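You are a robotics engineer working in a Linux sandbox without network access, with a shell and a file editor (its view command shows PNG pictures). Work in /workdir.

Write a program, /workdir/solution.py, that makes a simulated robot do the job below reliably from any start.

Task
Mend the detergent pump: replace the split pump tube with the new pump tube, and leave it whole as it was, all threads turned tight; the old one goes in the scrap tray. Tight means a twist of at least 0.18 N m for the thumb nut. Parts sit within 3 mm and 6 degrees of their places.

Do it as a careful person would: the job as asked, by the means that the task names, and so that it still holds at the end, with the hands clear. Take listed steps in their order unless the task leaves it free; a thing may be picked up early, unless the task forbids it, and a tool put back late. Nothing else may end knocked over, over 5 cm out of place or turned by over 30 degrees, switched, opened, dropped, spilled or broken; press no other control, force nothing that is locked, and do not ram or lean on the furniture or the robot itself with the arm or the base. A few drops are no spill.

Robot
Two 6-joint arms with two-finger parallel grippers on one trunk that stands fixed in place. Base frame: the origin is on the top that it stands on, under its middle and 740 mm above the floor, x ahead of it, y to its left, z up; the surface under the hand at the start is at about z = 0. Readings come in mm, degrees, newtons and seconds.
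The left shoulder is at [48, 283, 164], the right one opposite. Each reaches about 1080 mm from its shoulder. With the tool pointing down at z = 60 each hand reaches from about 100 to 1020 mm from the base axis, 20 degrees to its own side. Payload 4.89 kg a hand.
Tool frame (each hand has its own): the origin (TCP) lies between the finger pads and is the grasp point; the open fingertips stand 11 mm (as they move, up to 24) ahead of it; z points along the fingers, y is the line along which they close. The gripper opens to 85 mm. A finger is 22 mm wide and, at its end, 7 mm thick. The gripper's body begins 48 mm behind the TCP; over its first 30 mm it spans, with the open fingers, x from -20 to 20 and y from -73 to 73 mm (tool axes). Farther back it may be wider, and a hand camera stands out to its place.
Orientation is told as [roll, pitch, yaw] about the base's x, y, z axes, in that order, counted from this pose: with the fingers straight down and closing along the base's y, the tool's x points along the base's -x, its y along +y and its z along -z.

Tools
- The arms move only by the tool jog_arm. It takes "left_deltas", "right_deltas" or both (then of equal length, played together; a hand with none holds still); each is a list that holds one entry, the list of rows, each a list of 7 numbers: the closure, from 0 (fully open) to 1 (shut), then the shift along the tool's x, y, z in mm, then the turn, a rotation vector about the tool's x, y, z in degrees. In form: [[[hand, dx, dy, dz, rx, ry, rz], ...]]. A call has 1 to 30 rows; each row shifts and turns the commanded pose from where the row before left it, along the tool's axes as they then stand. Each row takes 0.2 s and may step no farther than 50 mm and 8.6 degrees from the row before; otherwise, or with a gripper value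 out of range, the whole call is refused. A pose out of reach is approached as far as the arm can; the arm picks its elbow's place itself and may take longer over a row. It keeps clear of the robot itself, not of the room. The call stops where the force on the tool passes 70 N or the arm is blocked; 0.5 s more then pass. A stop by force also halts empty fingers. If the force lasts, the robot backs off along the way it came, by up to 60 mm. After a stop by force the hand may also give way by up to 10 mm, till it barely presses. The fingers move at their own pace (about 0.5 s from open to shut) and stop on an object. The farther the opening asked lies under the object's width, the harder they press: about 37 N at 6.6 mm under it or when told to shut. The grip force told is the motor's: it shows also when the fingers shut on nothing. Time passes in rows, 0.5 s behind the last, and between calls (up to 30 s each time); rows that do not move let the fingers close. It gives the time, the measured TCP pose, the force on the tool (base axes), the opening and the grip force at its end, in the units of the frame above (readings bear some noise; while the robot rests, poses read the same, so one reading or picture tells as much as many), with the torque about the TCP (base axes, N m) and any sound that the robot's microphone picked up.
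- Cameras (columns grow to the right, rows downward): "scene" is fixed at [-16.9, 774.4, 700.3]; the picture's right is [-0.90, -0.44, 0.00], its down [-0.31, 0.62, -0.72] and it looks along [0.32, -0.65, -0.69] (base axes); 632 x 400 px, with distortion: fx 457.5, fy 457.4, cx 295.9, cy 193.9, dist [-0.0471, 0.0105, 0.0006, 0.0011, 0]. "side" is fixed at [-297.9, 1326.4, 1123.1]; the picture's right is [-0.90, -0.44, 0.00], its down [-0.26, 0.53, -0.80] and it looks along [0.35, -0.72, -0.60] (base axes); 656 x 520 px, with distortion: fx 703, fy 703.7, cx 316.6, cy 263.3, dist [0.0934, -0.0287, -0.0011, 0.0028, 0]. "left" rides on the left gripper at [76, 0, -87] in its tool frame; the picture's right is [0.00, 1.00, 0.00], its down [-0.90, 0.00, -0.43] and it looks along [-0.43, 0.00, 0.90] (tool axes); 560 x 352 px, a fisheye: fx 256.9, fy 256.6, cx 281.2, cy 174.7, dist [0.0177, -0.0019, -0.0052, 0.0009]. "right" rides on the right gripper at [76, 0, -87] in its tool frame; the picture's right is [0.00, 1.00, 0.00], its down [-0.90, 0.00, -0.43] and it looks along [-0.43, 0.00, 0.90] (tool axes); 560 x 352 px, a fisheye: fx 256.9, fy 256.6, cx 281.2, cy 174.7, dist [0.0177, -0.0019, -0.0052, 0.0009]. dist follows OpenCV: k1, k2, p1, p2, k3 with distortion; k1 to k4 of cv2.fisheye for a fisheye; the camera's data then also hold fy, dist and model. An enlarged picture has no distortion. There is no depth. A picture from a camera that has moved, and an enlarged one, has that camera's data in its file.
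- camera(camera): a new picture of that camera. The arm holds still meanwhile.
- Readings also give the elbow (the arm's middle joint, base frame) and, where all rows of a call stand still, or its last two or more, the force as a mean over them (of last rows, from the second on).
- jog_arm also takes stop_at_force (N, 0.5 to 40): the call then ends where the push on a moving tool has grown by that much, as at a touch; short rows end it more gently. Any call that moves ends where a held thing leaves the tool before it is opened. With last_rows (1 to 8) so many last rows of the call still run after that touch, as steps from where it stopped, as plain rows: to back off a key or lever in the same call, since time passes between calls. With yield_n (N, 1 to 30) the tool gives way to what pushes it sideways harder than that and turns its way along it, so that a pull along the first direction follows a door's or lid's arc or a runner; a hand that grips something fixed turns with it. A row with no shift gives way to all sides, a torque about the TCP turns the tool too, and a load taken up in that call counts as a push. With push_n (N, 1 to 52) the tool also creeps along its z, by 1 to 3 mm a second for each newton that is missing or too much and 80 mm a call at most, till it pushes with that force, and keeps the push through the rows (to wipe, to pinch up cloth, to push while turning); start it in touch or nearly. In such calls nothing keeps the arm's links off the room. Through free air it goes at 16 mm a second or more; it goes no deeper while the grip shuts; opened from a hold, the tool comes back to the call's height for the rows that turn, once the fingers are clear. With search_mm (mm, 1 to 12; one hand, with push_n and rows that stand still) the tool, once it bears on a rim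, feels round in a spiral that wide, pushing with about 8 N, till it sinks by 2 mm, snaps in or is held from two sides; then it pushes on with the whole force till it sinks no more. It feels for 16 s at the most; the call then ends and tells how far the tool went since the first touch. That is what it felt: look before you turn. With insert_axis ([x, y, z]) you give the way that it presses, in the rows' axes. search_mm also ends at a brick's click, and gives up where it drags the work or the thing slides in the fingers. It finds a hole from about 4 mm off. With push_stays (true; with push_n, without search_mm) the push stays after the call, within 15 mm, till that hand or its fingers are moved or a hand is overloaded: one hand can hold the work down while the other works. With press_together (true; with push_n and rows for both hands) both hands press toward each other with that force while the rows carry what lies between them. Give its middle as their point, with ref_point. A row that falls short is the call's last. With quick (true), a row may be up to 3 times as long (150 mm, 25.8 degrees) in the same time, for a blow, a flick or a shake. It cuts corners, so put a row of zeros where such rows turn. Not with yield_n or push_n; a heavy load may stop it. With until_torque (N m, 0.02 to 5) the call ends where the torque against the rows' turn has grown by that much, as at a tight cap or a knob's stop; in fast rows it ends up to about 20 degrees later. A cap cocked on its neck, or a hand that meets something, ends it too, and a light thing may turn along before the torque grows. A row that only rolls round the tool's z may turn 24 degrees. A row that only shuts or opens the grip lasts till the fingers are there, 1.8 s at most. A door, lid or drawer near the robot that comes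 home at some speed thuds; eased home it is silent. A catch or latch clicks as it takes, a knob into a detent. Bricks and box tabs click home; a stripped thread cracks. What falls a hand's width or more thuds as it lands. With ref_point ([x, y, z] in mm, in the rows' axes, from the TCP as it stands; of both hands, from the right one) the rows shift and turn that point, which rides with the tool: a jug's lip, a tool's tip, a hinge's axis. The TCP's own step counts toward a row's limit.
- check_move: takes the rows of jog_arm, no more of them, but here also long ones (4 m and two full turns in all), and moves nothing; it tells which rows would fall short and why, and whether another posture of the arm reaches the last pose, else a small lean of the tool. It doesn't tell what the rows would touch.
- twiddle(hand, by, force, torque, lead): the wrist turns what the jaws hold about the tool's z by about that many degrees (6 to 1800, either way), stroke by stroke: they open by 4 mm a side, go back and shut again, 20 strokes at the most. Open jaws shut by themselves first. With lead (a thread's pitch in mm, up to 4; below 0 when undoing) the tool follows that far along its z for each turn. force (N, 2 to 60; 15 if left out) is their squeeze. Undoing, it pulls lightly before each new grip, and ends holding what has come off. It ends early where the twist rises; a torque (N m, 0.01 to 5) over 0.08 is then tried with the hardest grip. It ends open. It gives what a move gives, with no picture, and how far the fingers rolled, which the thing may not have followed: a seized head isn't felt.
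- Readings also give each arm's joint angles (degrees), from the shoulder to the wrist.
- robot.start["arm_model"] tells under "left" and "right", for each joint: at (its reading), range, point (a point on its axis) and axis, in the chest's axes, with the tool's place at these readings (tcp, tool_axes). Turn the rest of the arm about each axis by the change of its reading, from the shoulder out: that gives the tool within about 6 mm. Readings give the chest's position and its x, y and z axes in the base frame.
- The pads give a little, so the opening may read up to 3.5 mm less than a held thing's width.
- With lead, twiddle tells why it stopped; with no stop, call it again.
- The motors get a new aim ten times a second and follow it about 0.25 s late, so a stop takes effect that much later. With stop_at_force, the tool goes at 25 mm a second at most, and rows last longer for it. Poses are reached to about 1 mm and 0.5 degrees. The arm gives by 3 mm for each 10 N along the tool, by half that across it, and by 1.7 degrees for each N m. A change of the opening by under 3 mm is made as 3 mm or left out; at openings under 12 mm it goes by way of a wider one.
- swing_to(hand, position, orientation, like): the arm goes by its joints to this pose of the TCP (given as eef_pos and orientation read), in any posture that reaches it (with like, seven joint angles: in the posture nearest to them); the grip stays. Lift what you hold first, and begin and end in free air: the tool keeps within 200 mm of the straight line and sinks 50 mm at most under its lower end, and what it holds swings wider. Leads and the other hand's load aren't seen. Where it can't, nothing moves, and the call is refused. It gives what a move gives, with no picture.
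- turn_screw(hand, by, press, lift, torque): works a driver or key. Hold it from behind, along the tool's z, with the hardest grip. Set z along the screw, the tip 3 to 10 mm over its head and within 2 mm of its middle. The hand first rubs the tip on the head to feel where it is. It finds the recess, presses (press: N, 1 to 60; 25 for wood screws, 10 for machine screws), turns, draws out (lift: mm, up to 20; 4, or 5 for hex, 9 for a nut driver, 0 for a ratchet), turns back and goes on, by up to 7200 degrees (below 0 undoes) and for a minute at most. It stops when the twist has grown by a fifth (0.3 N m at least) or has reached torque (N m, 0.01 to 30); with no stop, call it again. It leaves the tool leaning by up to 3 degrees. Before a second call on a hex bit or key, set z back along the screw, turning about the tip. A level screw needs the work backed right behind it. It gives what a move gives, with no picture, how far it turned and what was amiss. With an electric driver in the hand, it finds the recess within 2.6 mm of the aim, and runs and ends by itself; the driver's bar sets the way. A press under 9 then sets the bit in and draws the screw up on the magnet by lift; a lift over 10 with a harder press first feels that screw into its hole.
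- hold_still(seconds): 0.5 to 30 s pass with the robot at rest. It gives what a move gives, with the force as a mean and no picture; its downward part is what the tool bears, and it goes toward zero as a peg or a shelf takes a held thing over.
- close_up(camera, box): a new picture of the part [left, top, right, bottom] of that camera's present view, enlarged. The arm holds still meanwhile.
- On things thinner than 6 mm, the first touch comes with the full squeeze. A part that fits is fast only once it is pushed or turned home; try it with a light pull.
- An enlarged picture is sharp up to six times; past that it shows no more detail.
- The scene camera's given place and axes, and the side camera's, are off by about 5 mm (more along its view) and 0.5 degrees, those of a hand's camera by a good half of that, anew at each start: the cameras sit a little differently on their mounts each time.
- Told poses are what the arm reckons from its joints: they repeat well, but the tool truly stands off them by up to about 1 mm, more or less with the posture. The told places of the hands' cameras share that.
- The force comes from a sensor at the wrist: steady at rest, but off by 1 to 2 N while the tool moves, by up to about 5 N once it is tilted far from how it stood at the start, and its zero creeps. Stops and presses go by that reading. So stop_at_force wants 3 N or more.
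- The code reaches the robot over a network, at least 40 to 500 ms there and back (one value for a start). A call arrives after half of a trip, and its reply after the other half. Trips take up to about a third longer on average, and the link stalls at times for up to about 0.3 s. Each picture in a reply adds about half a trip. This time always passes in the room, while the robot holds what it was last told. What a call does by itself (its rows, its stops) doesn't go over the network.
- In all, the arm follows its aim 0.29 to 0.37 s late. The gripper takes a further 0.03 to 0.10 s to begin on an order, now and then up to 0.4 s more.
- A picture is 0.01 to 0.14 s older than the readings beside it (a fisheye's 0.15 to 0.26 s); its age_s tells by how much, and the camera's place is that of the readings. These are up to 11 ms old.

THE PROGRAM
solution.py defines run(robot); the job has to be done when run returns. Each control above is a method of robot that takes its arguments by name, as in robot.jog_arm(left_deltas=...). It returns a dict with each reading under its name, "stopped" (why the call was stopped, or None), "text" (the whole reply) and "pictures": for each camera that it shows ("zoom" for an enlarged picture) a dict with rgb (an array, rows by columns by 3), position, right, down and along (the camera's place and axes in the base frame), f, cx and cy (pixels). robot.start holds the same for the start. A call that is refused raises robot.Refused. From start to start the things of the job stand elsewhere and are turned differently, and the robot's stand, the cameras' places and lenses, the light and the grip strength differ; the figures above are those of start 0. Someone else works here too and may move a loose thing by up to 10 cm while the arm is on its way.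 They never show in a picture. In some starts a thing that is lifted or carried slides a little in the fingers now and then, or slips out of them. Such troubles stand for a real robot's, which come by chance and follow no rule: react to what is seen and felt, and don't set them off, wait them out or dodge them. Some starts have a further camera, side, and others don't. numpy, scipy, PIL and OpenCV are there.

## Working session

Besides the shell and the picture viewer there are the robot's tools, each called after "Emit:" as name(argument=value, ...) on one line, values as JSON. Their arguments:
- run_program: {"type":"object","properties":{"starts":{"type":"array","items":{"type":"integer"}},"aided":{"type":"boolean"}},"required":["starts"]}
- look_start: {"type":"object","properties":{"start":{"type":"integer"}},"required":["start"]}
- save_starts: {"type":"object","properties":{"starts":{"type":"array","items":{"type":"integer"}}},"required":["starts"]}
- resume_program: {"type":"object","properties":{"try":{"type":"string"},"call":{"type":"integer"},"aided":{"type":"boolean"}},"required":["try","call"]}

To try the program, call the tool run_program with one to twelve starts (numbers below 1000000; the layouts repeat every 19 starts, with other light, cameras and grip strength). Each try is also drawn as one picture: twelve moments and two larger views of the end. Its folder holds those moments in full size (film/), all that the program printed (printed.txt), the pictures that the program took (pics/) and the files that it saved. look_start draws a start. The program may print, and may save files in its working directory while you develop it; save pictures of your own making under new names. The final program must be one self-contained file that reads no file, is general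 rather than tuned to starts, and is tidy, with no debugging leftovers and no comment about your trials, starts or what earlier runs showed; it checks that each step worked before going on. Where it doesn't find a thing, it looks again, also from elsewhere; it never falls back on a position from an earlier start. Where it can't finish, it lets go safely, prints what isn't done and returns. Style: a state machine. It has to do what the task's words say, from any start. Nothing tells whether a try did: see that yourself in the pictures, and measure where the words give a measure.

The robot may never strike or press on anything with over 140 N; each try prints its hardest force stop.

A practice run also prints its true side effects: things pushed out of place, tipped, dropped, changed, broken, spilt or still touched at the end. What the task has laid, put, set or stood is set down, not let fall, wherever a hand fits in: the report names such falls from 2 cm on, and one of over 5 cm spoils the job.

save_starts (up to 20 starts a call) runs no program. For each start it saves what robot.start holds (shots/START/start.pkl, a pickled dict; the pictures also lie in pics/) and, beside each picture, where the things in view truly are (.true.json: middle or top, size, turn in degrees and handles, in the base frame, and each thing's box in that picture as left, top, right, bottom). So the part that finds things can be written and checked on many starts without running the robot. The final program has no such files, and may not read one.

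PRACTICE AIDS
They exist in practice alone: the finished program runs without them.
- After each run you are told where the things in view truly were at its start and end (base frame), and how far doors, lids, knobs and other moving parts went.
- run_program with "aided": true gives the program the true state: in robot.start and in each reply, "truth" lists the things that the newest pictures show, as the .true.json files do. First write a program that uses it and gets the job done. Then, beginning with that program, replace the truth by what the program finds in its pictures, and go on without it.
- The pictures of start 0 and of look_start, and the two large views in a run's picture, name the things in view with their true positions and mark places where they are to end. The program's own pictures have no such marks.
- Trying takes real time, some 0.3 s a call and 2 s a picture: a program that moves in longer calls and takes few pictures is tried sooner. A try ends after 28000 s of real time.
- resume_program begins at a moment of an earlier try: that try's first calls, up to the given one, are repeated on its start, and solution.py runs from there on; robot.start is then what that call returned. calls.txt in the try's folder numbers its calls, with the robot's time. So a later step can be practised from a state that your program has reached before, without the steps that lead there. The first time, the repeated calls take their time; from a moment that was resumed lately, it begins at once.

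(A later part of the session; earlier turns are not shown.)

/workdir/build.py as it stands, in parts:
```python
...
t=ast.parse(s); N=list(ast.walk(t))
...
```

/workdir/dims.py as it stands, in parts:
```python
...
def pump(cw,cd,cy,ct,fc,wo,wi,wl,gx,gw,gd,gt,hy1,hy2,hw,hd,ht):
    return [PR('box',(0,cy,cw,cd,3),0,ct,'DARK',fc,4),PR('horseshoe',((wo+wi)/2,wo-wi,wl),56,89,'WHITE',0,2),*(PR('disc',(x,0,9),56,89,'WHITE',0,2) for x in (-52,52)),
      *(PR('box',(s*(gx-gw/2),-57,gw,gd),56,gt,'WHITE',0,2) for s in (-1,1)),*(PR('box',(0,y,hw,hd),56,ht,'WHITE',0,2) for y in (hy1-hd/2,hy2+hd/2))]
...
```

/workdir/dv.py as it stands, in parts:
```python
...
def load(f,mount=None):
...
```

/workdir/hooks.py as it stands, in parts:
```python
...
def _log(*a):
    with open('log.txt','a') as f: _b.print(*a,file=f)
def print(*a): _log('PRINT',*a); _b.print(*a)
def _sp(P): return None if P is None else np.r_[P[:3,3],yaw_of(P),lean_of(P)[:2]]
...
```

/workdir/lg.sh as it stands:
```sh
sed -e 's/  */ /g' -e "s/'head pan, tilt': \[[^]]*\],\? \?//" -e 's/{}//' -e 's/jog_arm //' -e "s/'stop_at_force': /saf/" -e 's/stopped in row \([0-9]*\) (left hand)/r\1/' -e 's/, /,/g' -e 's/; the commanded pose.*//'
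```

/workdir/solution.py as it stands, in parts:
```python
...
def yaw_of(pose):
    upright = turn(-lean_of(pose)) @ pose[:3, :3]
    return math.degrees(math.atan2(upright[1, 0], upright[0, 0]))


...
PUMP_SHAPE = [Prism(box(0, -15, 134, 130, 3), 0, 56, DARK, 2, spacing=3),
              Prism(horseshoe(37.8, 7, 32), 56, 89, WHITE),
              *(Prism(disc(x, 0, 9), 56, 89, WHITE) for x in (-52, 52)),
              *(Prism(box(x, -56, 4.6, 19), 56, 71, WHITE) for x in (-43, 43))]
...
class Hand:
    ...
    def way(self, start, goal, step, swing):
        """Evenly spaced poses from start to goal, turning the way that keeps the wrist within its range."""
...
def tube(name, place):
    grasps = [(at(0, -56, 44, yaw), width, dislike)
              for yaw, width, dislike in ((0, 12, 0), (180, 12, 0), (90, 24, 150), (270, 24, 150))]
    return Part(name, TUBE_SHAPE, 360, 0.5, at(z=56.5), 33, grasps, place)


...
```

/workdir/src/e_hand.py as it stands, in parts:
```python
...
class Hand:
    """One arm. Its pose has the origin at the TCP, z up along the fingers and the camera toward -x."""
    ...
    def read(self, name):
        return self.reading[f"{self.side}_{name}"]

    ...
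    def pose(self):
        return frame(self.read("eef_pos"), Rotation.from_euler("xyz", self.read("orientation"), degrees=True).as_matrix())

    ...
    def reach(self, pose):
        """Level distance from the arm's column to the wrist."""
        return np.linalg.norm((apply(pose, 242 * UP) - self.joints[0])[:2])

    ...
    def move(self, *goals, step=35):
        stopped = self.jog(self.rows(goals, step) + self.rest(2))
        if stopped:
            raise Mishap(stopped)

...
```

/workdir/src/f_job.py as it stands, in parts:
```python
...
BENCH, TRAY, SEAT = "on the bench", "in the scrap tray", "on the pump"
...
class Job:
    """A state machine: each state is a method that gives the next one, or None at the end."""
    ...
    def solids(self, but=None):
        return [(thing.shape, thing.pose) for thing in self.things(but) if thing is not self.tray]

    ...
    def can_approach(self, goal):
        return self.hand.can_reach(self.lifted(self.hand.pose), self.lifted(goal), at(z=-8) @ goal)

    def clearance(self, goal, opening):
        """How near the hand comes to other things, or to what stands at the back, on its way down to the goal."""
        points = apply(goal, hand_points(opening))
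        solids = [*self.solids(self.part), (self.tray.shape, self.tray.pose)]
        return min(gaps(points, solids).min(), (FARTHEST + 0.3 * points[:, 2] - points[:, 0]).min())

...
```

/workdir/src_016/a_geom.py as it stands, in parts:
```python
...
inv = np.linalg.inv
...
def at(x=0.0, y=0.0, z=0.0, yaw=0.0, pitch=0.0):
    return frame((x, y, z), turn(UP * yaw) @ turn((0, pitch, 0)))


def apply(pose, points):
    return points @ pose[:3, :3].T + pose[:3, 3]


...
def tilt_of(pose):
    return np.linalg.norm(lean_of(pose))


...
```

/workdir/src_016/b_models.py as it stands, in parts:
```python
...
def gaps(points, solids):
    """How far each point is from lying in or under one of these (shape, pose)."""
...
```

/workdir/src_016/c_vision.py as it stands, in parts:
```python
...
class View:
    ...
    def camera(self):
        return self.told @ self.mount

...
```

Emit:
resume_program(try="022_start78", call=256, aided=true)

```text
start 78: the program ran to its end; ended at 988 s after 97 calls; force stops 0; side effects: none; picture: runs/025_start78/film.png
truly, at the start (base frame, mm): pump body middle [328.0, 63.0, 53.0], turned -96.0 degrees; new pump tube middle [315.0, 391.0, 24.0], turned -5.0 degrees; pump rotor middle [343.0, 61.0, 73.0], turned -96.0 degrees; pump cover middle [343.0, 61.0, 100.0], turned -96.0 degrees; thumb nut middle [348.0, 113.0, 103.0], turned -96.0 degrees; thumb nut middle [338.0, 9.0, 103.0], turned -96.0 degrees; split pump tube middle [320.0, 63.0, 74.0], turned -96.0 degrees; scrap top [343.0, -217.0, 4.0], turned -97.0 degrees; pump leaflet middle [575.0, 73.0, 133.0], turned -89.0 degrees; scrap tray middle [343.0, -217.0, 15.0], turned -97.0 degrees; spares board middle [340.0, 341.0, 4.0], turned -86.0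 degrees
truly, at the end (base frame, mm): pump body middle [327.0, 64.0, 53.0], turned -95.0 degrees; new pump tube middle [318.0, 65.0, 74.0], turned -95.0 degrees; pump rotor middle [341.0, 63.0, 73.0], turned -95.0 degrees; pump cover middle [342.0, 63.0, 100.0], turned -95.0 degrees; thumb nut middle [353.0, -88.0, 9.0], turned -7.0 degrees; thumb nut middle [384.0, 205.0, 9.0], turned -78.0 degrees; split pump tube middle [335.0, -215.0, 20.0], turned -97.0 degrees; scrap top [343.0, -217.0, 4.0], turned -97.0 degrees; pump leaflet middle [575.0, 73.0, 133.0], turned -89.0 degrees; spares board middle [340.0, 341.0, 4.0], turned -86.0 degrees; scrap tray middle [343.0, -217.0, 15.0], turned -97.0 degrees
```

```bash
cd /workdir && cat > inj4.py <<'E'
_rng=None; _fake={}; _leaned=set()
_cs=Job.choose_spot
def _choose_spot(self):
    global _rng
    if _rng is None: _rng=np.random.default_rng(int(abs(self.pump.pose[0,3])*1000))
    spot=_cs(self)
    if self.destination!=BENCH: return spot
    part,hand=self.part,self.hand
    for _ in range(300):
        a=_rng.uniform(0,2*np.pi); d=_rng.uniform(50,100)
        s=at(d*np.cos(a),d*np.sin(a))@spot
        pts=apply(s,part.rim)
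        if gaps(pts,[*self.solids(part),(self.tray.shape,self.tray.pose)]).min()<6 or pts[:,0].max()>445 or pts[:,0].min()<85: continue
        goal=s@inv(self.in_hand)
        if hand.reach(goal)<262 or np.linalg.norm(goal[:2,3]-self.idle_hand.joints[0][:2])<300 or self.clearance(goal,42)<2 or not self.can_approach(goal): continue
        _fake[part.name]=spot; _log('INJECT moved',part.name,_sp(spot),_sp(s)); return s
    return spot
Job.choose_spot=_choose_spot
_find=Job.find
def find(self):
    if self.destination==SEAT and self.part.name in _fake: self.part.pose=_fake.pop(self.part.name)
    return _find(self)
Job.find=find
_cg=Job.choose_grasp
def _choose_grasp(self):
    part=self.part
    if self.destination==SEAT and part.name not in _leaned and 'tube' not in part.name and part.pose[0,3]<310 and _rng.random()<0.8:
        _leaned.add(part.name); want=_rng.choice([33,45]); ca=self.can_approach
        self.can_approach=lambda goal: abs(tilt_of(goal)-want)<5 and self.clearance(goal,42)>5 and ca(goal)
        try:
            r=_cg(self); print('INJECT lean',part.name,want); return r
        except Mishap: pass
        finally: del self.can_approach
    return _cg(self)
Job.choose_grasp=_choose_grasp
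E
python3 build.py inj4.py
```

```text
UNUSED LOCAL search {'score'}
longest line 122
1107 lines
```

Emit:
run_program(starts=[0,1,2,3,4,5,6,7,15,16,17,18], aided=true)

```text
start 0: the program ran to its end; ended at 1409 s after 477 calls; force stops 0; side effects: none; picture: runs/026_start0/film.png
truly, at the start (base frame, mm): pump body middle [334.0, 22.0, 53.0], turned -40.0 degrees; new pump tube middle [286.0, 444.0, 22.0], turned 59.0 degrees; pump rotor middle [344.0, 34.0, 73.0], turned -40.0 degrees; pump cover middle [344.0, 34.0, 100.0], turned -40.0 degrees; thumb nut middle [304.0, 67.0, 103.0], turned -40.0 degrees; thumb nut middle [384.0, 0.0, 103.0], turned -40.0 degrees; split pump tube middle [329.0, 16.0, 74.0], turned -40.0 degrees; scrap top [326.0, -208.0, 4.0], turned -83.0 degrees; pump leaflet middle [599.0, 114.0, 133.0], turned -92.0 degrees; scrap tray middle [326.0, -208.0, 15.0], turned -83.0 degrees; spares board middle [329.0, 355.0, 4.0], turned -82.0 degrees
truly, at the end (base frame, mm): pump body middle [333.0, 24.0, 53.0], turned -40.0 degrees; new pump tube middle [327.0, 17.0, 74.0], turned -40.0 degrees; pump rotor middle [343.0, 36.0, 73.0], turned -40.0 degrees; pump cover middle [343.0, 35.0, 100.0], turned -40.0 degrees; thumb nut middle [303.0, 69.0, 103.0], turned -23.0 degrees; thumb nut middle [382.0, 2.0, 103.0], turned -60.0 degrees; split pump tube middle [319.0, -209.0, 20.0], turned -84.0 degrees; scrap top [326.0, -208.0, 4.0], turned -83.0 degrees; pump leaflet middle [599.0, 114.0, 133.0], turned -92.0 degrees; spares board middle [329.0, 355.0, 4.0], turned -82.0 degrees; scrap tray middle [326.0, -208.0, 15.0], turned -83.0 degrees
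INJECT lean rotor 45

start 1: the program ran to its end; ended at 810 s after 468 calls; force stops 0; side effects: none; picture: runs/026_start1/film.png
truly, at the start (base frame, mm): pump body middle [340.0, 33.0, 53.0], turned -117.0 degrees; new pump tube middle [320.0, 354.0, 24.0], turned 104.0 degrees; pump rotor middle [354.0, 26.0, 73.0], turned -117.0 degrees; pump cover middle [354.0, 26.0, 100.0], turned -117.0 degrees; thumb nut middle [377.0, 72.0, 103.0], turned -117.0 degrees; thumb nut middle [330.0, -21.0, 103.0], turned -117.0 degrees; split pump tube middle [333.0, 37.0, 74.0], turned -117.0 degrees; scrap top [384.0, -215.0, 4.0], turned -75.0 degrees; pump leaflet middle [593.0, 177.0, 133.0], turned -84.0 degrees; scrap tray middle [384.0, -215.0, 15.0], turned -75.0 degrees; spares board middle [322.0, 329.0, 4.0], turned -81.0 degrees
truly, at the end (base frame, mm): pump body middle [339.0, 32.0, 53.0], turned -118.0 degrees; new pump tube middle [320.0, 354.0, 24.0], turned 104.0 degrees; pump rotor middle [352.0, 25.0, 73.0], turned -118.0 degrees; pump cover middle [352.0, 25.0, 100.0], turned -118.0 degrees; thumb nut middle [376.0, 71.0, 103.0], turned -118.0 degrees; thumb nut middle [221.0, -130.0, 13.0], turned -48.0 degrees; split pump tube middle [331.0, 36.0, 74.0], turned -118.0 degrees; scrap top [384.0, -215.0, 4.0], turned -75.0 degrees; pump leaflet middle [593.0, 177.0, 133.0], turned -84.0 degrees; spares board middle [322.0, 329.0, 4.0], turned -81.0 degrees; scrap tray middle [384.0, -215.0, 15.0], turned -75.0 degrees
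Trouble in set_aside (first thumb nut): it slipped out of the fingers
Trouble in find (first thumb nut): the first thumb nut is not to be seen
Trouble in find (first thumb nut): the first thumb nut is not to be seen
Trouble in find (first thumb nut): the first thumb nut is not to be seen
Trouble in find (first thumb nut): the first thumb nut is not to be seen
Trouble in find (first thumb nut): the first thumb nut is not to be seen
Trouble in find (first thumb nut): the first thumb nut is not to be seen
Trouble in find (first thumb nut): the first thumb nut is not to be seen
Not done: putting the first thumb nut on the bench.
Not done: putting the second thumb nut on the bench.
Not done: putting the cover on the bench.
Not done: putting the rotor on the bench.
Not done: putting the split tube in the scrap tray.
Not done: putting the new tube on the pump.
Not done: putting the rotor on the pump.
Not done: putting the cover on the pump.
Not done: putting the first thumb nut on the pump.
Not done: putting the second thumb nut on the pump.

start 2: the program ran to its end; ended at 1398 s after 457 calls; force stops 0; side effects: none; picture: runs/026_start2/film.png
truly, at the start (base frame, mm): pump body middle [328.0, 63.0, 53.0], turned -96.0 degrees; new pump tube middle [315.0, 391.0, 24.0], turned -5.0 degrees; pump rotor middle [343.0, 61.0, 73.0], turned -96.0 degrees; pump cover middle [343.0, 61.0, 100.0], turned -96.0 degrees; thumb nut middle [348.0, 113.0, 103.0], turned -96.0 degrees; thumb nut middle [338.0, 9.0, 103.0], turned -96.0 degrees; split pump tube middle [320.0, 63.0, 74.0], turned -96.0 degrees; scrap top [343.0, -217.0, 4.0], turned -97.0 degrees; pump leaflet middle [575.0, 73.0, 133.0], turned -89.0 degrees; spares board middle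 [340.0, 341.0, 4.0], turned -86.0 degrees; scrap tray middle [343.0, -217.0, 15.0], turned -97.0 degrees
truly, at the end (base frame, mm): pump body middle [325.0, 64.0, 53.0], turned -95.0 degrees; new pump tube middle [316.0, 64.0, 74.0], turned -96.0 degrees; pump rotor middle [340.0, 62.0, 73.0], turned -95.0 degrees; pump cover middle [340.0, 61.0, 100.0], turned -96.0 degrees; thumb nut middle [344.0, 114.0, 103.0], turned -123.0 degrees; thumb nut middle [335.0, 10.0, 103.0], turned -163.0 degrees; split pump tube middle [335.0, -216.0, 20.0], turned -97.0 degrees; scrap top [343.0, -217.0, 4.0], turned -97.0 degrees; pump leaflet middle [575.0, 73.0, 133.0], turned -89.0 degrees; spares board middle [340.0, 341.0, 4.0], turned -86.0 degrees; scrap tray middle [343.0, -217.0, 15.0], turned -97.0 degrees
INJECT lean cover 33
Trouble in take (cover): it has moved

start 3: the program ran to its end; ended at 1521 s after 483 calls; force stops 0; side effects: none; picture: runs/026_start3/film.png
truly, at the start (base frame, mm): pump body middle [235.0, 147.0, 53.0], turned -139.0 degrees; new pump tube middle [324.0, 357.0, 24.0], turned 142.0 degrees; pump rotor middle [245.0, 136.0, 73.0], turned -139.0 degrees; pump cover middle [245.0, 136.0, 100.0], turned -139.0 degrees; thumb nut middle [284.0, 170.0, 103.0], turned -139.0 degrees; thumb nut middle [206.0, 102.0, 103.0], turned -139.0 degrees; split pump tube middle [230.0, 154.0, 74.0], turned -139.0 degrees; scrap top [322.0, -148.0, 4.0], turned -112.0 degrees; pump leaflet middle [574.0, 9.0, 133.0], turned -92.0 degrees; scrap tray middle [322.0, -148.0, 15.0], turned -112.0 degrees; spares board middle [320.0, 346.0, 4.0], turned -91.0 degrees
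truly, at the end (base frame, mm): pump body middle [232.0, 149.0, 53.0], turned -140.0 degrees; new pump tube middle [226.0, 155.0, 74.0], turned -140.0 degrees; pump rotor middle [241.0, 138.0, 73.0], turned -140.0 degrees; pump cover middle [242.0, 137.0, 100.0], turned -140.0 degrees; thumb nut middle [281.0, 171.0, 103.0], turned 103.0 degrees; thumb nut middle [201.0, 105.0, 103.0], turned -114.0 degrees; split pump tube middle [331.0, -150.0, 20.0], turned 68.0 degrees; scrap top [322.0, -148.0, 4.0], turned -112.0 degrees; pump leaflet middle [574.0, 9.0, 133.0], turned -92.0 degrees; scrap tray middle [322.0, -148.0, 15.0], turned -112.0 degrees; spares board middle [320.0, 346.0, 4.0], turned -91.0 degrees
INJECT lean cover 45
INJECT lean second thumb nut 45

start 4: the program ran to its end; ended at 1526 s after 477 calls; force stops 0; side effects: none; picture: runs/026_start4/film.png
truly, at the start (base frame, mm): pump body middle [359.0, -92.0, 53.0], turned -123.0 degrees; new pump tube middle [281.0, 304.0, 24.0], turned -162.0 degrees; pump rotor middle [372.0, -100.0, 73.0], turned -123.0 degrees; pump cover middle [372.0, -100.0, 100.0], turned -123.0 degrees; thumb nut middle [400.0, -56.0, 103.0], turned -123.0 degrees; thumb nut middle [344.0, -143.0, 103.0], turned -123.0 degrees; split pump tube middle [352.0, -87.0, 74.0], turned -123.0 degrees; scrap top [315.0, -281.0, 4.0], turned -93.0 degrees; pump leaflet middle [583.0, -42.0, 133.0], turned -93.0 degrees; scrap tray middle [315.0, -281.0, 15.0], turned -93.0 degrees
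truly, at the end (base frame, mm): pump body middle [358.0, -90.0, 53.0], turned -123.0 degrees; new pump tube middle [351.0, -86.0, 74.0], turned -122.0 degrees; pump rotor middle [370.0, -98.0, 73.0], turned -123.0 degrees; pump cover middle [370.0, -98.0, 100.0], turned -122.0 degrees; thumb nut middle [398.0, -54.0, 103.0], turned -101.0 degrees; thumb nut middle [342.0, -142.0, 103.0], turned -121.0 degrees; split pump tube middle [306.0, -280.0, 20.0], turned -93.0 degrees; scrap top [315.0, -281.0, 4.0], turned -93.0 degrees; spares board middle [329.0, 253.0, 4.0], turned -90.0 degrees; pump leaflet middle [583.0, -42.0, 133.0], turned -93.0 degrees

start 5: the program ran to its end; ended at 1597 s after 562 calls; force stops 0; side effects: none; picture: runs/026_start5/film.png
truly, at the start (base frame, mm): pump body middle [319.0, -7.0, 53.0], turned -96.0 degrees; new pump tube middle [270.0, 354.0, 24.0], turned 176.0 degrees; pump rotor middle [334.0, -9.0, 73.0], turned -96.0 degrees; pump cover middle [334.0, -9.0, 100.0], turned -96.0 degrees; thumb nut middle [340.0, 43.0, 103.0], turned -96.0 degrees; thumb nut middle [329.0, -61.0, 103.0], turned -96.0 degrees; split pump tube middle [311.0, -6.0, 74.0], turned -96.0 degrees; scrap top [339.0, -188.0, 4.0], turned -85.0 degrees; pump leaflet middle [585.0, 34.0, 133.0], turned -83.0 degrees; scrap tray middle [339.0, -188.0, 15.0], turned -85.0 degrees
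truly, at the end (base frame, mm): pump body middle [316.0, -5.0, 53.0], turned -94.0 degrees; new pump tube middle [308.0, -4.0, 74.0], turned -95.0 degrees; pump rotor middle [331.0, -6.0, 73.0], turned -96.0 degrees; pump cover middle [331.0, -7.0, 100.0], turned -94.0 degrees; thumb nut middle [335.0, 46.0, 103.0], turned -31.0 degrees; thumb nut middle [327.0, -58.0, 103.0], turned -169.0 degrees; split pump tube middle [331.0, -188.0, 20.0], turned -85.0 degrees; scrap top [339.0, -188.0, 4.0], turned -85.0 degrees; pump leaflet middle [585.0, 34.0, 133.0], turned -83.0 degrees; scrap tray middle [339.0, -188.0, 15.0], turned -85.0 degrees; spares board middle [339.0, 390.0, 4.0], turned -84.0 degrees
INJECT lean rotor 45
INJECT lean cover 45
INJECT lean second thumb nut 33

start 6: the program ran to its end; ended at 1402 s after 507 calls; force stops 0; side effects: none; picture: runs/026_start6/film.png
truly, at the start (base frame, mm): pump body middle [329.0, 114.0, 53.0], turned -100.0 degrees; new pump tube middle [211.0, 372.0, 24.0], turned -132.0 degrees; pump rotor middle [344.0, 112.0, 73.0], turned -100.0 degrees; pump cover middle [344.0, 112.0, 100.0], turned -100.0 degrees; thumb nut middle [353.0, 163.0, 103.0], turned -100.0 degrees; thumb nut middle [335.0, 60.0, 103.0], turned -100.0 degrees; split pump tube middle [321.0, 116.0, 74.0], turned -100.0 degrees; scrap top [299.0, -241.0, 4.0], turned -80.0 degrees; pump leaflet middle [527.0, 61.0, 133.0], turned -91.0 degrees; scrap tray middle [299.0, -241.0, 15.0], turned -80.0 degrees; spares board middle [273.0, 323.0, 4.0], turned -80.0 degrees
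truly, at the end (base frame, mm): pump body middle [325.0, 116.0, 53.0], turned -98.0 degrees; new pump tube middle [317.0, 117.0, 74.0], turned -98.0 degrees; pump rotor middle [340.0, 114.0, 73.0], turned -98.0 degrees; pump cover middle [340.0, 113.0, 100.0], turned -98.0 degrees; thumb nut middle [347.0, 166.0, 103.0], turned -56.0 degrees; thumb nut middle [333.0, 63.0, 103.0], turned -100.0 degrees; split pump tube middle [291.0, -243.0, 20.0], turned -80.0 degrees; scrap top [299.0, -241.0, 4.0], turned -80.0 degrees; pump leaflet middle [527.0, 61.0, 133.0], turned -91.0 degrees; spares board middle [273.0, 323.0, 4.0], turned -80.0 degrees
INJECT lean cover 33
INJECT lean second thumb nut 45

start 7: the program ran to its end; ended at 904 s after 325 calls; force stops 0; side effects: none; picture: runs/026_start7/film.png
truly, at the start (base frame, mm): pump body middle [261.0, 111.0, 53.0], turned -90.0 degrees; new pump tube middle [230.0, 361.0, 24.0], turned -119.0 degrees; pump rotor middle [276.0, 111.0, 73.0], turned -90.0 degrees; pump cover middle [276.0, 111.0, 100.0], turned -90.0 degrees; thumb nut middle [276.0, 163.0, 103.0], turned -90.0 degrees; thumb nut middle [276.0, 59.0, 103.0], turned -90.0 degrees; split pump tube middle [252.0, 111.0, 74.0], turned -90.0 degrees; scrap top [334.0, -213.0, 4.0], turned -116.0 degrees; pump leaflet middle [608.0, 70.0, 133.0], turned -90.0 degrees; scrap tray middle [334.0, -213.0, 15.0], turned -116.0 degrees; spares board middle [332.0, 361.0, 4.0], turned -93.0 degrees
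truly, at the end (base frame, mm): pump body middle [260.0, 103.0, 53.0], turned -89.0 degrees; new pump tube middle [268.0, 528.0, 9.0], turned -66.0 degrees; pump rotor middle [410.0, 44.0, 15.0], turned -45.0 degrees; pump cover middle [356.0, 479.0, 16.0], turned -45.0 degrees; thumb nut middle [198.0, -67.0, 9.0], turned -20.0 degrees; thumb nut middle [204.0, -3.0, 9.0], turned 24.0 degrees; split pump tube middle [327.0, -209.0, 20.0], turned -116.0 degrees; scrap top [334.0, -213.0, 4.0], turned -116.0 degrees; pump leaflet middle [608.0, 70.0, 133.0], turned -90.0 degrees; spares board middle [332.0, 361.0, 4.0], turned -93.0 degrees; scrap tray middle [334.0, -213.0, 15.0], turned -116.0 degrees
Trouble in set_aside (new tube): something is in the way
Trouble in set_aside (new tube): something is in the way
Trouble in set_aside (new tube): it slipped out of the fingers
Trouble in take (new tube): it has moved
Trouble in take (new tube): it has moved
Trouble in take (new tube): it is not between the fingers
Trouble in take (new tube): it is not between the fingers
Trouble in take (new tube): it is not between the fingers
Not done: putting the new tube on the pump.
Not done: putting the rotor on the pump.
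Not done: putting the cover on the pump.
Not done: putting the first thumb nut on the pump.
Not done: putting the second thumb nut on the pump.

start 15: the program ran to its end; ended at 1403 s after 530 calls; force stops 0; side effects: none; picture: runs/026_start15/film.png
truly, at the start (base frame, mm): pump body middle [307.0, 92.0, 53.0], turned -113.0 degrees; new pump tube middle [241.0, 419.0, 24.0], turned -36.0 degrees; pump rotor middle [321.0, 86.0, 73.0], turned -113.0 degrees; pump cover middle [321.0, 86.0, 100.0], turned -113.0 degrees; thumb nut middle [341.0, 134.0, 103.0], turned -113.0 degrees; thumb nut middle [301.0, 38.0, 103.0], turned -113.0 degrees; split pump tube middle [299.0, 96.0, 74.0], turned -113.0 degrees; scrap top [323.0, -205.0, 4.0], turned -65.0 degrees; pump leaflet middle [599.0, 17.0, 133.0], turned -99.0 degrees; scrap tray middle [323.0, -205.0, 15.0], turned -65.0 degrees; spares board middle [326.0, 369.0, 4.0], turned -89.0 degrees
truly, at the end (base frame, mm): pump body middle [303.0, 94.0, 53.0], turned -112.0 degrees; new pump tube middle [295.0, 97.0, 74.0], turned -112.0 degrees; pump rotor middle [317.0, 89.0, 73.0], turned -112.0 degrees; pump cover middle [317.0, 87.0, 100.0], turned -112.0 degrees; thumb nut middle [337.0, 137.0, 103.0], turned -83.0 degrees; thumb nut middle [297.0, 40.0, 103.0], turned 132.0 degrees; split pump tube middle [314.0, -208.0, 20.0], turned -65.0 degrees; scrap top [323.0, -205.0, 4.0], turned -65.0 degrees; pump leaflet middle [599.0, 17.0, 133.0], turned -99.0 degrees; spares board middle [326.0, 371.0, 4.0], turned -89.0 degrees; scrap tray middle [323.0, -205.0, 15.0], turned -65.0 degrees
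INJECT lean cover 33
INJECT lean first thumb nut 45

start 16: the program ran to its end; ended at 1403 s after 499 calls; force stops 0; side effects: none; picture: runs/026_start16/film.png
truly, at the start (base frame, mm): pump body middle [326.0, 71.0, 53.0], turned -103.0 degrees; new pump tube middle [295.0, 368.0, 24.0], turned -173.0 degrees; pump rotor middle [341.0, 67.0, 73.0], turned -103.0 degrees; pump cover middle [341.0, 67.0, 100.0], turned -103.0 degrees; thumb nut middle [353.0, 118.0, 103.0], turned -103.0 degrees; thumb nut middle [329.0, 17.0, 103.0], turned -103.0 degrees; split pump tube middle [318.0, 73.0, 74.0], turned -103.0 degrees; scrap top [341.0, -237.0, 4.0], turned -98.0 degrees; pump leaflet middle [609.0, 71.0, 133.0], turned -92.0 degrees; scrap tray middle [341.0, -237.0, 15.0], turned -98.0 degrees; spares board middle [328.0, 358.0, 4.0], turned -78.0 degrees
truly, at the end (base frame, mm): pump body middle [321.0, 72.0, 53.0], turned -105.0 degrees; new pump tube middle [312.0, 74.0, 74.0], turned -104.0 degrees; pump rotor middle [336.0, 68.0, 73.0], turned -105.0 degrees; pump cover middle [336.0, 67.0, 100.0], turned -105.0 degrees; thumb nut middle [349.0, 119.0, 103.0], turned -116.0 degrees; thumb nut middle [322.0, 18.0, 103.0], turned -138.0 degrees; split pump tube middle [333.0, -236.0, 20.0], turned -98.0 degrees; scrap top [341.0, -237.0, 4.0], turned -98.0 degrees; pump leaflet middle [609.0, 71.0, 133.0], turned -92.0 degrees; spares board middle [327.0, 361.0, 4.0], turned -77.0 degrees
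INJECT lean second thumb nut 33

start 17: the program ran to its end; ended at 1374 s after 496 calls; force stops 0; side effects: none; picture: runs/026_start17/film.png
truly, at the start (base frame, mm): pump body middle [293.0, 140.0, 53.0], turned -107.0 degrees; new pump tube middle [329.0, 449.0, 22.0], turned -155.0 degrees; pump rotor middle [308.0, 135.0, 73.0], turned -107.0 degrees; pump cover middle [308.0, 135.0, 100.0], turned -107.0 degrees; thumb nut middle [323.0, 185.0, 103.0], turned -107.0 degrees; thumb nut middle [293.0, 86.0, 103.0], turned -107.0 degrees; split pump tube middle [285.0, 142.0, 74.0], turned -107.0 degrees; scrap top [339.0, -195.0, 4.0], turned -68.0 degrees; pump leaflet middle [597.0, 102.0, 133.0], turned -87.0 degrees; scrap tray middle [339.0, -195.0, 15.0], turned -68.0 degrees; spares board middle [326.0, 355.0, 4.0], turned -88.0 degrees
truly, at the end (base frame, mm): pump body middle [290.0, 141.0, 53.0], turned -106.0 degrees; new pump tube middle [282.0, 143.0, 74.0], turned -105.0 degrees; pump rotor middle [304.0, 137.0, 73.0], turned -106.0 degrees; pump cover middle [304.0, 136.0, 100.0], turned -106.0 degrees; thumb nut middle [318.0, 187.0, 103.0], turned -106.0 degrees; thumb nut middle [290.0, 87.0, 103.0], turned -134.0 degrees; split pump tube middle [331.0, -199.0, 20.0], turned -68.0 degrees; scrap top [339.0, -195.0, 4.0], turned -68.0 degrees; pump leaflet middle [597.0, 102.0, 133.0], turned -87.0 degrees; spares board middle [326.0, 355.0, 4.0], turned -88.0 degrees; scrap tray middle [339.0, -195.0, 15.0], turned -68.0 degrees
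INJECT lean rotor 33
INJECT lean cover 33

start 18: the program ran to its end; ended at 1470 s after 522 calls; force stops 0; side effects: none; picture: runs/026_start18/film.png
truly, at the start (base frame, mm): pump body middle [298.0, 0.0, 53.0], turned -104.0 degrees; new pump tube middle [209.0, 411.0, 24.0], turned -17.0 degrees; pump rotor middle [313.0, -4.0, 73.0], turned -104.0 degrees; pump cover middle [313.0, -4.0, 100.0], turned -104.0 degrees; thumb nut middle [325.0, 47.0, 103.0], turned -104.0 degrees; thumb nut middle [300.0, -54.0, 103.0], turned -104.0 degrees; split pump tube middle [290.0, 2.0, 74.0], turned -104.0 degrees; scrap top [354.0, -198.0, 4.0], turned -96.0 degrees; pump leaflet middle [538.0, 146.0, 133.0], turned -84.0 degrees; scrap tray middle [354.0, -198.0, 15.0], turned -96.0 degrees
truly, at the end (base frame, mm): pump body middle [295.0, 1.0, 53.0], turned -104.0 degrees; new pump tube middle [286.0, 3.0, 74.0], turned -104.0 degrees; pump rotor middle [310.0, -2.0, 73.0], turned -104.0 degrees; pump cover middle [310.0, -3.0, 100.0], turned -104.0 degrees; thumb nut middle [322.0, 48.0, 103.0], turned 141.0 degrees; thumb nut middle [297.0, -53.0, 103.0], turned -85.0 degrees; split pump tube middle [345.0, -198.0, 20.0], turned -96.0 degrees; scrap top [354.0, -198.0, 4.0], turned -96.0 degrees; pump leaflet middle [538.0, 146.0, 133.0], turned -84.0 degrees; spares board middle [284.0, 338.0, 4.0], turned -85.0 degrees; scrap tray middle [354.0, -198.0, 15.0], turned -96.0 degrees
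INJECT lean first thumb nut 45
INJECT lean second thumb nut 33
```

```bash
cd /workdir && n=$(grep -n "slipped" runs/026_start1/log.txt | head -1 | cut -d: -f1); sed -n "$((n-13)),$((n+1))p" runs/026_start1/log.txt | grep -v FIT | sh lg.sh | cut -c1-190; echo -----; grep INJECT runs/026_start7/log.txt; n=$(grep -n "in the way" runs/026_start7/log.txt | head -1 | cut -d: -f1); sed -n "$((n-20)),$((n+42))p" runs/026_start7/log.txt | awk '!/FIT tube HELD/ || !s[$4]++' | sh lg.sh | cut -c1-190
```

```text
STATE lift first thumb nut real 392
 #40 {saf9} t 245.4 [328.1,-21.6,147.1] [-0.8,-0.1,102.6] F [-0.3,0.3,-0.1] M [-0.04,-0.03,0.0] w 26.0 30.4 J6 146.6 
STATE carry first thumb nut real 394
 #41 t 246.8 [328.2,-21.4,157.8] [-0.8,-0.1,102.6] F [-0.2,0.4,0.0] M [-0.04,-0.02,-0.02] w 26.0 30.3 J6 146.6 
 #43 close_up {'camera': 'left','box': [229,169,327,267]}
STATE set_aside first thumb nut real 400
INJECT moved first thumb nut [ 277.5 -107.5 0. -120. -0. 0. ] [ 236.7 -170.8 0. -120. -0. 0. ]
 #46 t 250.8 [275.8,-108.4,100.4] [0.3,-0.7,8.9] F [-0.3,0.3,0.6] M [-0.04,-0.02,0.02] w 0.0 24.0 J6 63.4 STOP r14: the held thing left the tool
PRINT Trouble in set_aside (first thumb nut): it slipped out of the fingers
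STATE recover first thumb nut real 407
-----
INJECT moved first thumb nut [275. -40.   0.  30.   0.  -0.] [202.8  -3.1   0.   30.    0.   -0. ]
INJECT moved second thumb nut [275.  -42.5   0.  -15.    0.    0. ] [196.1 -66.    0.  -15.    0.    0. ]
INJECT moved cover [325. 540.   0. -45.   0.   0.] [354.4 477.3   0.  -45.    0.    0. ]
INJECT moved rotor [402.5 112.5   0.  -45.    0.   -0. ] [408.8  42.8   0.  -45.    0.   -0. ]
 #164 t 624.5 [209.2,371.9,88.3] [0.6,33.5,-28.3] F [0.7,1.1,0.1] M [-0.17,0.08,0.16] w 40.0 0.0 J6 -28.3 
 #165 t 626.0 [208.3,371.4,88.5] [0.6,33.5,-28.3] F [0.6,1.2,-0.3] M [-0.16,0.1,0.15] w 40.0 0.0 J6 -28.2 
 #166 t 627.6 [208.6,370.4,88.3] [0.6,33.5,-28.3] F [0.7,0.9,0.1] M [-0.15,0.08,0.14] w 40.0 0.0 J6 -28.0 
 #167 t 629.1 [209.1,372.0,88.4] [0.6,33.5,-28.3] F [1.0,1.2,-0.5] M [-0.17,0.14,0.16] w 40.0 0.0 J6 -28.3 
 #168 t 630.6 [209.1,372.0,88.4] [0.6,33.5,-28.3] F [0.8,1.0,-0.2] M [-0.16,0.1,0.15] w 40.0 0.0 J6 -28.3 
 #169 {saf6} t 633.9 [208.7,371.6,47.7] [0.6,33.5,-28.3] F [1.1,0.7,0.0] M [-0.13,0.13,0.15] w 40.0 0.1 J6 -28.2 
 #170 t 635.2 [208.7,371.5,47.9] [0.7,33.5,-28.3] F [0.8,0.9,0.5] M [-0.12,0.11,0.15] w 24.0 31.3 J6 -28.2 
STATE lift new tube real 938
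 #171 {saf9} t 638.3 [208.4,371.7,85.7] [0.6,33.5,-28.3] F [1.0,1.2,-0.8] M [-0.16,0.17,0.14] w 24.0 31.2 J6 -28.3 
STATE carry new tube real 942
 #172 t 639.8 [208.3,371.5,100.7] [0.6,33.5,-28.3] F [0.7,0.9,-0.8] M [-0.15,0.1,0.1] w 24.0 31.2 J6 -28.2 
 #174 close_up {'camera': 'left','box': [173,144,380,352]}
 FIT tube HELD [174] q 0.24 [ 250. 349.4 56. -118.3 0.5 -0.2] moved [-0.2 -0. -3.1 0.3 0.4 0. ] ERR [-0.7 0.4 -3.5 -0.3] tilt 1
STATE set_aside new tube real 947
 #176 t 646.0 [331.0,-28.6,141.8] [0.3,34.0,-45.1] F [-1.5,7.5,2.0] M [0.23,0.33,-0.03] w 24.0 30.9 J6 -0.6 
 #177 {saf8} t 648.3 [331.7,-27.7,123.2] [0.8,35.4,-45.9] F [0.5,6.6,-1.0] M [-0.09,0.13,-0.07] w 24.3 30.6 J6 -1.0 STOP r7: the force on the tool changed by as much as was asked
PRINT Trouble in set_aside (new tube): something is in the way
STATE recover new tube real 959
 #178 {saf12} t 651.2 [331.7,-28.4,159.6] [0.6,35.2,-45.6] F [0.9,1.3,-1.0] M [-0.17,0.14,0.16] w 24.3 30.5 J6 -0.9 
 #179 t 652.7 [331.7,-28.4,159.5] [0.6,35.2,-45.6] F [0.9,1.4,-0.8] M [-0.2,0.13,0.17] w 24.3 30.5 J6 -0.9 
STATE carry new tube real 966
 #180 t 654.2 [331.7,-28.4,159.5] [0.6,35.2,-45.6] F [0.9,1.2,-0.8] M [-0.17,0.14,0.15] w 24.3 30.9 J6 -0.9 
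 #182 close_up {'camera': 'left','box': [173,144,380,352]}
 FIT tube HELD [182] q 0.02 [ 363.9 -61. 115.4 -136.2 2. 1.2] moved [-0.1 -0.1 -1.1 -0.2 -0. 0. ] ERR [ 53.6 -57.1 -3.1 -0.2] tilt 159
STATE set_aside new tube real 971
 #184 t 657.5 [332.2,-29.5,142.3] [-0.4,32.9,-45.1] F [1.1,1.2,-0.7] M [-0.18,0.15,0.18] w 24.3 31.1 J6 -0.8 
 #185 {saf8} t 659.8 [331.5,-26.4,122.5] [0.2,33.4,-45.2] F [0.4,5.2,-0.6] M [-0.12,0.14,0.01] w 24.3 31.1 J6 -0.8 STOP r7: the force on the tool changed by as much as was asked
PRINT Trouble in set_aside (new tube): something is in the way
STATE recover new tube real 979
 #186 {saf12} t 662.7 [332.3,-29.0,156.9] [0.0,32.7,-45.0] F [1.0,1.4,-0.6] M [-0.24,0.14,0.15] w 24.3 31.0 J6 -0.7 
 #187 t 664.2 [332.2,-29.0,156.8] [0.0,32.8,-45.0] F [0.9,1.3,-0.5] M [-0.22,0.11,0.14] w 24.3 30.7 J6 -0.7 
 #188 t 668.6 [380.2,380.0,319.9] [0.0,21.9,0.1] F [0.3,0.6,-0.6] M [-0.11,0.03,0.07] w 24.3 30.5 J6 -12.4 
 #189 camera {'camera': 'left'}
 #190 t 672.4 [380.0,99.6,320.4] [-0.2,22.1,-0.2] F [0.0,0.8,-0.8] M [-0.12,0.02,0.07] w 24.3 31.4 J6 21.3 
 #191 camera {'camera': 'left'}
 #192 t 675.9 [379.5,-151.4,318.7] [-0.1,22.2,-0.2] F [0.5,0.8,-0.7] M [-0.13,0.09,0.06] w 24.3 30.6 J6 41.0 
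 #193 camera {'camera': 'left'}
STATE set_aside new tube real 1010
 #195 t 683.3 [285.5,584.5,102.9] [0.1,32.6,75.3] F [-0.8,-0.1,-0.3] M [0.04,-0.08,0.03] w 24.3 31.3 J6 5.8 
 #196 {saf8} t 685.6 [285.5,584.3,71.7] [0.1,32.8,75.3] F [-1.0,0.0,-0.1] M [0.02,-0.11,0.07] w 0.0 23.5 J6 5.8 STOP r8: the held thing left the tool
PRINT Trouble in set_aside (new tube): it slipped out of the fingers
STATE recover new tube real 1024
 #197 t 686.9 [285.5,584.4,71.8] [0.1,32.7,75.3] F [-0.7,-0.2,-0.1] M [0.03,-0.08,0.05] w 8.0 0.0 J6 5.8 
 #198 {saf12} t 689.9 [285.5,584.2,106.8] [0.1,32.6,75.3] F [-1.3,-0.3,-0.5] M [0.01,-0.13,0.06] w 8.0 0.1 J6 5.8 
 #199 t 691.6 [285.6,584.1,155.6] [0.1,32.7,75.3] F [-0.6,-0.6,-0.3] M [0.06,-0.05,0.02] w 8.0 0.0 J6 5.8 
STATE find new tube real 1029
 #200 t 697.5 [278.9,95.3,198.7] [-0.1,0.2,-36.1] F [0.0,-0.4,-0.3] M [0.03,0.03,0.01] w 84.8 0.0 J6 -0.1 
 #202 close_up {'camera': 'left','box': [156,0,399,243]}
 FIT pump body STANDING [202] q 0.92 [273.6 102.5 -0. -89.4 -0. 0. ] moved [ 9.2 1.7 -0. -0.2 -0. -0. ] ERR [-1.4 -0.8 -0.5 -0.4] tilt 0
 #203 t 703.0 [308.3,625.4,154.1] [-0.4,-0.1,31.0] F [0.0,-0.4,-0.1] M [0.03,0.02,0.02] w 84.8 0.2 J6 -33.4 
 #205 close_up {'camera': 'left','box': [193,41,343,192]}
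 #206 t 707.3 [290.4,634.4,155.0] [0.1,0.0,101.2] F [0.3,0.0,-0.2] M [-0.01,0.05,0.02] w 84.8 0.1 J6 33.2 
 #208 close_up {'camera': 'left','box': [216,43,364,192]}
 FIT tube ANYHOW [205,208] q 0.05 [296.7 625.8 -0.3 -11.5 1.6 0.2] moved [ 0.3 -4.7 -0.3 3.3 1.5 0.6] ERR [ 7.2 88.3 8.2 54.5] tilt 163
 #209 t 713.1 [304.6,518.7,319.3] [0.4,22.1,0.2] F [-0.1,0.6,-0.8] M [-0.11,0.05,0.03] w 84.8 0.1 J6 -36.5 
```

View /workdir/runs/026_start7/film.png

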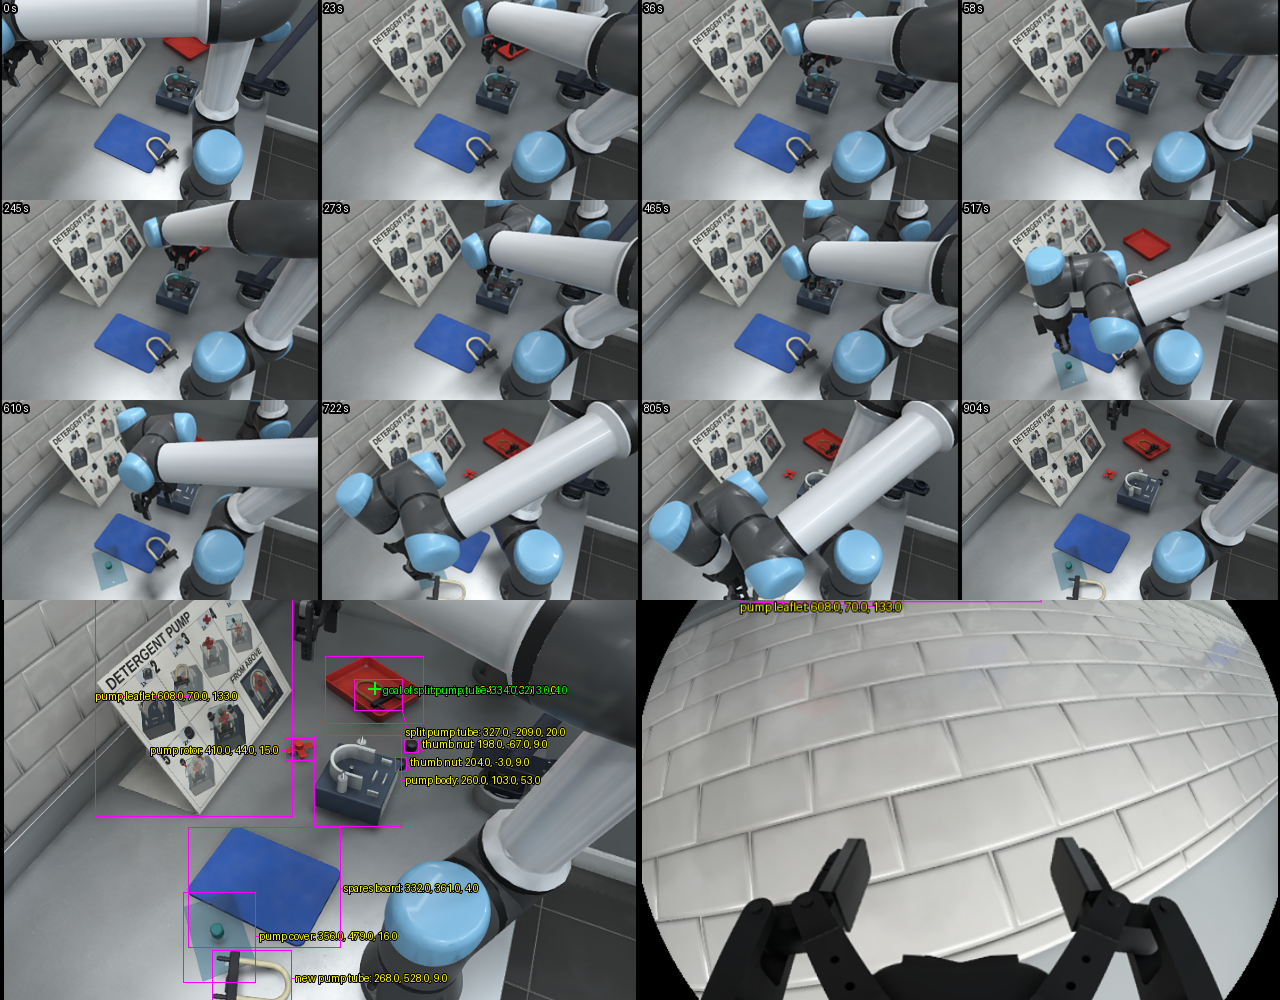

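```bash
cd /workdir && sed -n 172,178p runs/026_start7/calls.txt; python3 build.py final >/dev/null; cat > t7.py <<'E'
import pickle,numpy as np
from solution import *
np.set_printoptions(precision=1,suppress=True,linewidth=200)
p=pickle.load(open('runs/026_start7/p174.pkl','rb'))
print({k:(v[:3,3],round(yaw_of(v))) for k,v in p['poses'].items()})
H=p['hand']; ih=p['in_hand']; P=p['poses']['pump']; part=tube('x',None)
G=at(331,-28.6,78,-45.1,33.5)
class Hd(Hand):
    def __init__(s): pass
    def roll(s,pose): return yaw_of(pose)
for W in [H,*Hd().way(H,G,34,7.5)]:
    x,y,z=apply(inv(P)@W@ih,part.rim).T
    d=PUMP_SHAPE[0].plan(x,y).min(); h=np.interp(d,(15,90),(132,58)); W=at(z=max(0,h-z.min()))@W
    print(W[:3,3],'dist %.0f foot %.0f gap %.0f'%(d,h,gaps(apply(W@ih,part.rim),[(PUMP_SHAPE,P)]).min()))
q=pickle.load(open('runs/026_start7/p182.pkl','rb'))
print([t for t in q['truth'] if 'new' in t['name']])
import cv2
a=cv2.imdecode(p['rgb'],1); b=cv2.imdecode(q['rgb'],1)
cv2.imwrite('v_t7.png',np.hstack([cv2.resize(i,(450,450)) for i in (a,b)])[...,::-1])
E
python3 t7.py
```

```text
172 639.8 s jog_arm
173 640.1 s close_up
174 640.6 s check_move
175 641.1 s check_move
176 646.0 s jog_arm
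177 648.3 s jog_arm
178 651.2 s jog_arm
{'pump': (array([271.7, 111.6,   0. ]), -89), 'scrap tray': (array([ 332.7, -213.6,    0. ]), 64), 'split tube': (array([ 346.5, -219.5,    4. ]), -116), 'new tube': (array([250. , 349.2,  59.1]), -119), 'rotor': (array([409.1,  42.9,   0. ]), -45), 'cover': (array([355.1, 477.8,   0. ]), -45), 'first thumb nut': (array([203.3,  -3.1,   0. ]), 30), 'second thumb nut': (array([197.2, -66.7,   0. ]), -15)}
[208.3 371.5 100.7] dist 138 foot 58 gap 138
[217.7 340.7  99.9] dist 106 foot 58 gap 106
[227.2 309.9 115.1] dist 74 foot 73 gap 74
[236.6 279.2 146.5] dist 43 foot 105 gap 49
[246.1 248.4 173.7] dist 11 foot 132 gap 43
[255.5 217.6 173.6] dist -21 foot 132 gap 43
[264.9 186.8 173.6] dist -42 foot 132 gap 43
[274.4 156.1 173.6] dist -56 foot 132 gap 43
[283.8 125.3 173.6] dist -64 foot 132 gap 43
[293.2  94.5 173.6] dist -49 foot 132 gap 43
[302.7  63.7 173.6] dist -30 foot 132 gap 43
[312.1  33.  173.7] dist -10 foot 132 gap 43
[321.6   2.2 173.8] dist 15 foot 132 gap 51
[331.  -28.6 144.9] dist 44 foot 103 gap 48
[{'name': 'new pump tube', 'centre': [294.0, 13.0, 136.0], 'size': [80.0, 116.0, 35.0], 'yaw': -136.0, 'tilt': 159, 'foot_top_z': [95.0, 177.0]}]
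```

View /workdir/v_t7.png

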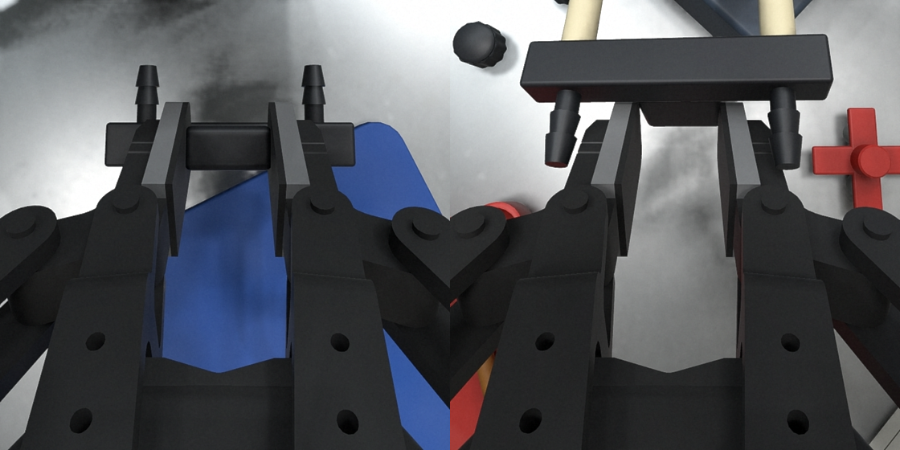

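```bash
cd /workdir && cat > res7.py <<'E'
def run(robot):
    for side in ('left','right'): robot.start['pictures'][side]=robot.camera(camera=side)['pictures'][side]
    h=Hand(robot,'left'); h.closure=1.0
    Z=[99.9,115.1,146.5,173.7,173.6,173.6,173.6,173.6,173.6,173.6,173.7,173.8,144.9]
    W=[at(z=z-w[2,3])@w for z,w in zip(Z,h.way(h.pose,at(331,-28.6,78,-45.1,33.5),34,7.5))]
    for i in range(0,13,2):
        try: h.move(*W[i:i+2])
        except Mishap as m: print(m)
        r=robot.camera(camera='left')
        print(h.reading['time'],h.read('eef_pos'),h.force,h.opening,h.read('grip_force'),[(t['centre'],t['tilt'],t.get('foot_top_z')) for t in r['truth'] if t['name'] in('new pump tube','pump body')])
E
python3 build.py res7.py
```

```text
UNUSED LOCAL search {'score'}
longest line 122
1082 lines
```

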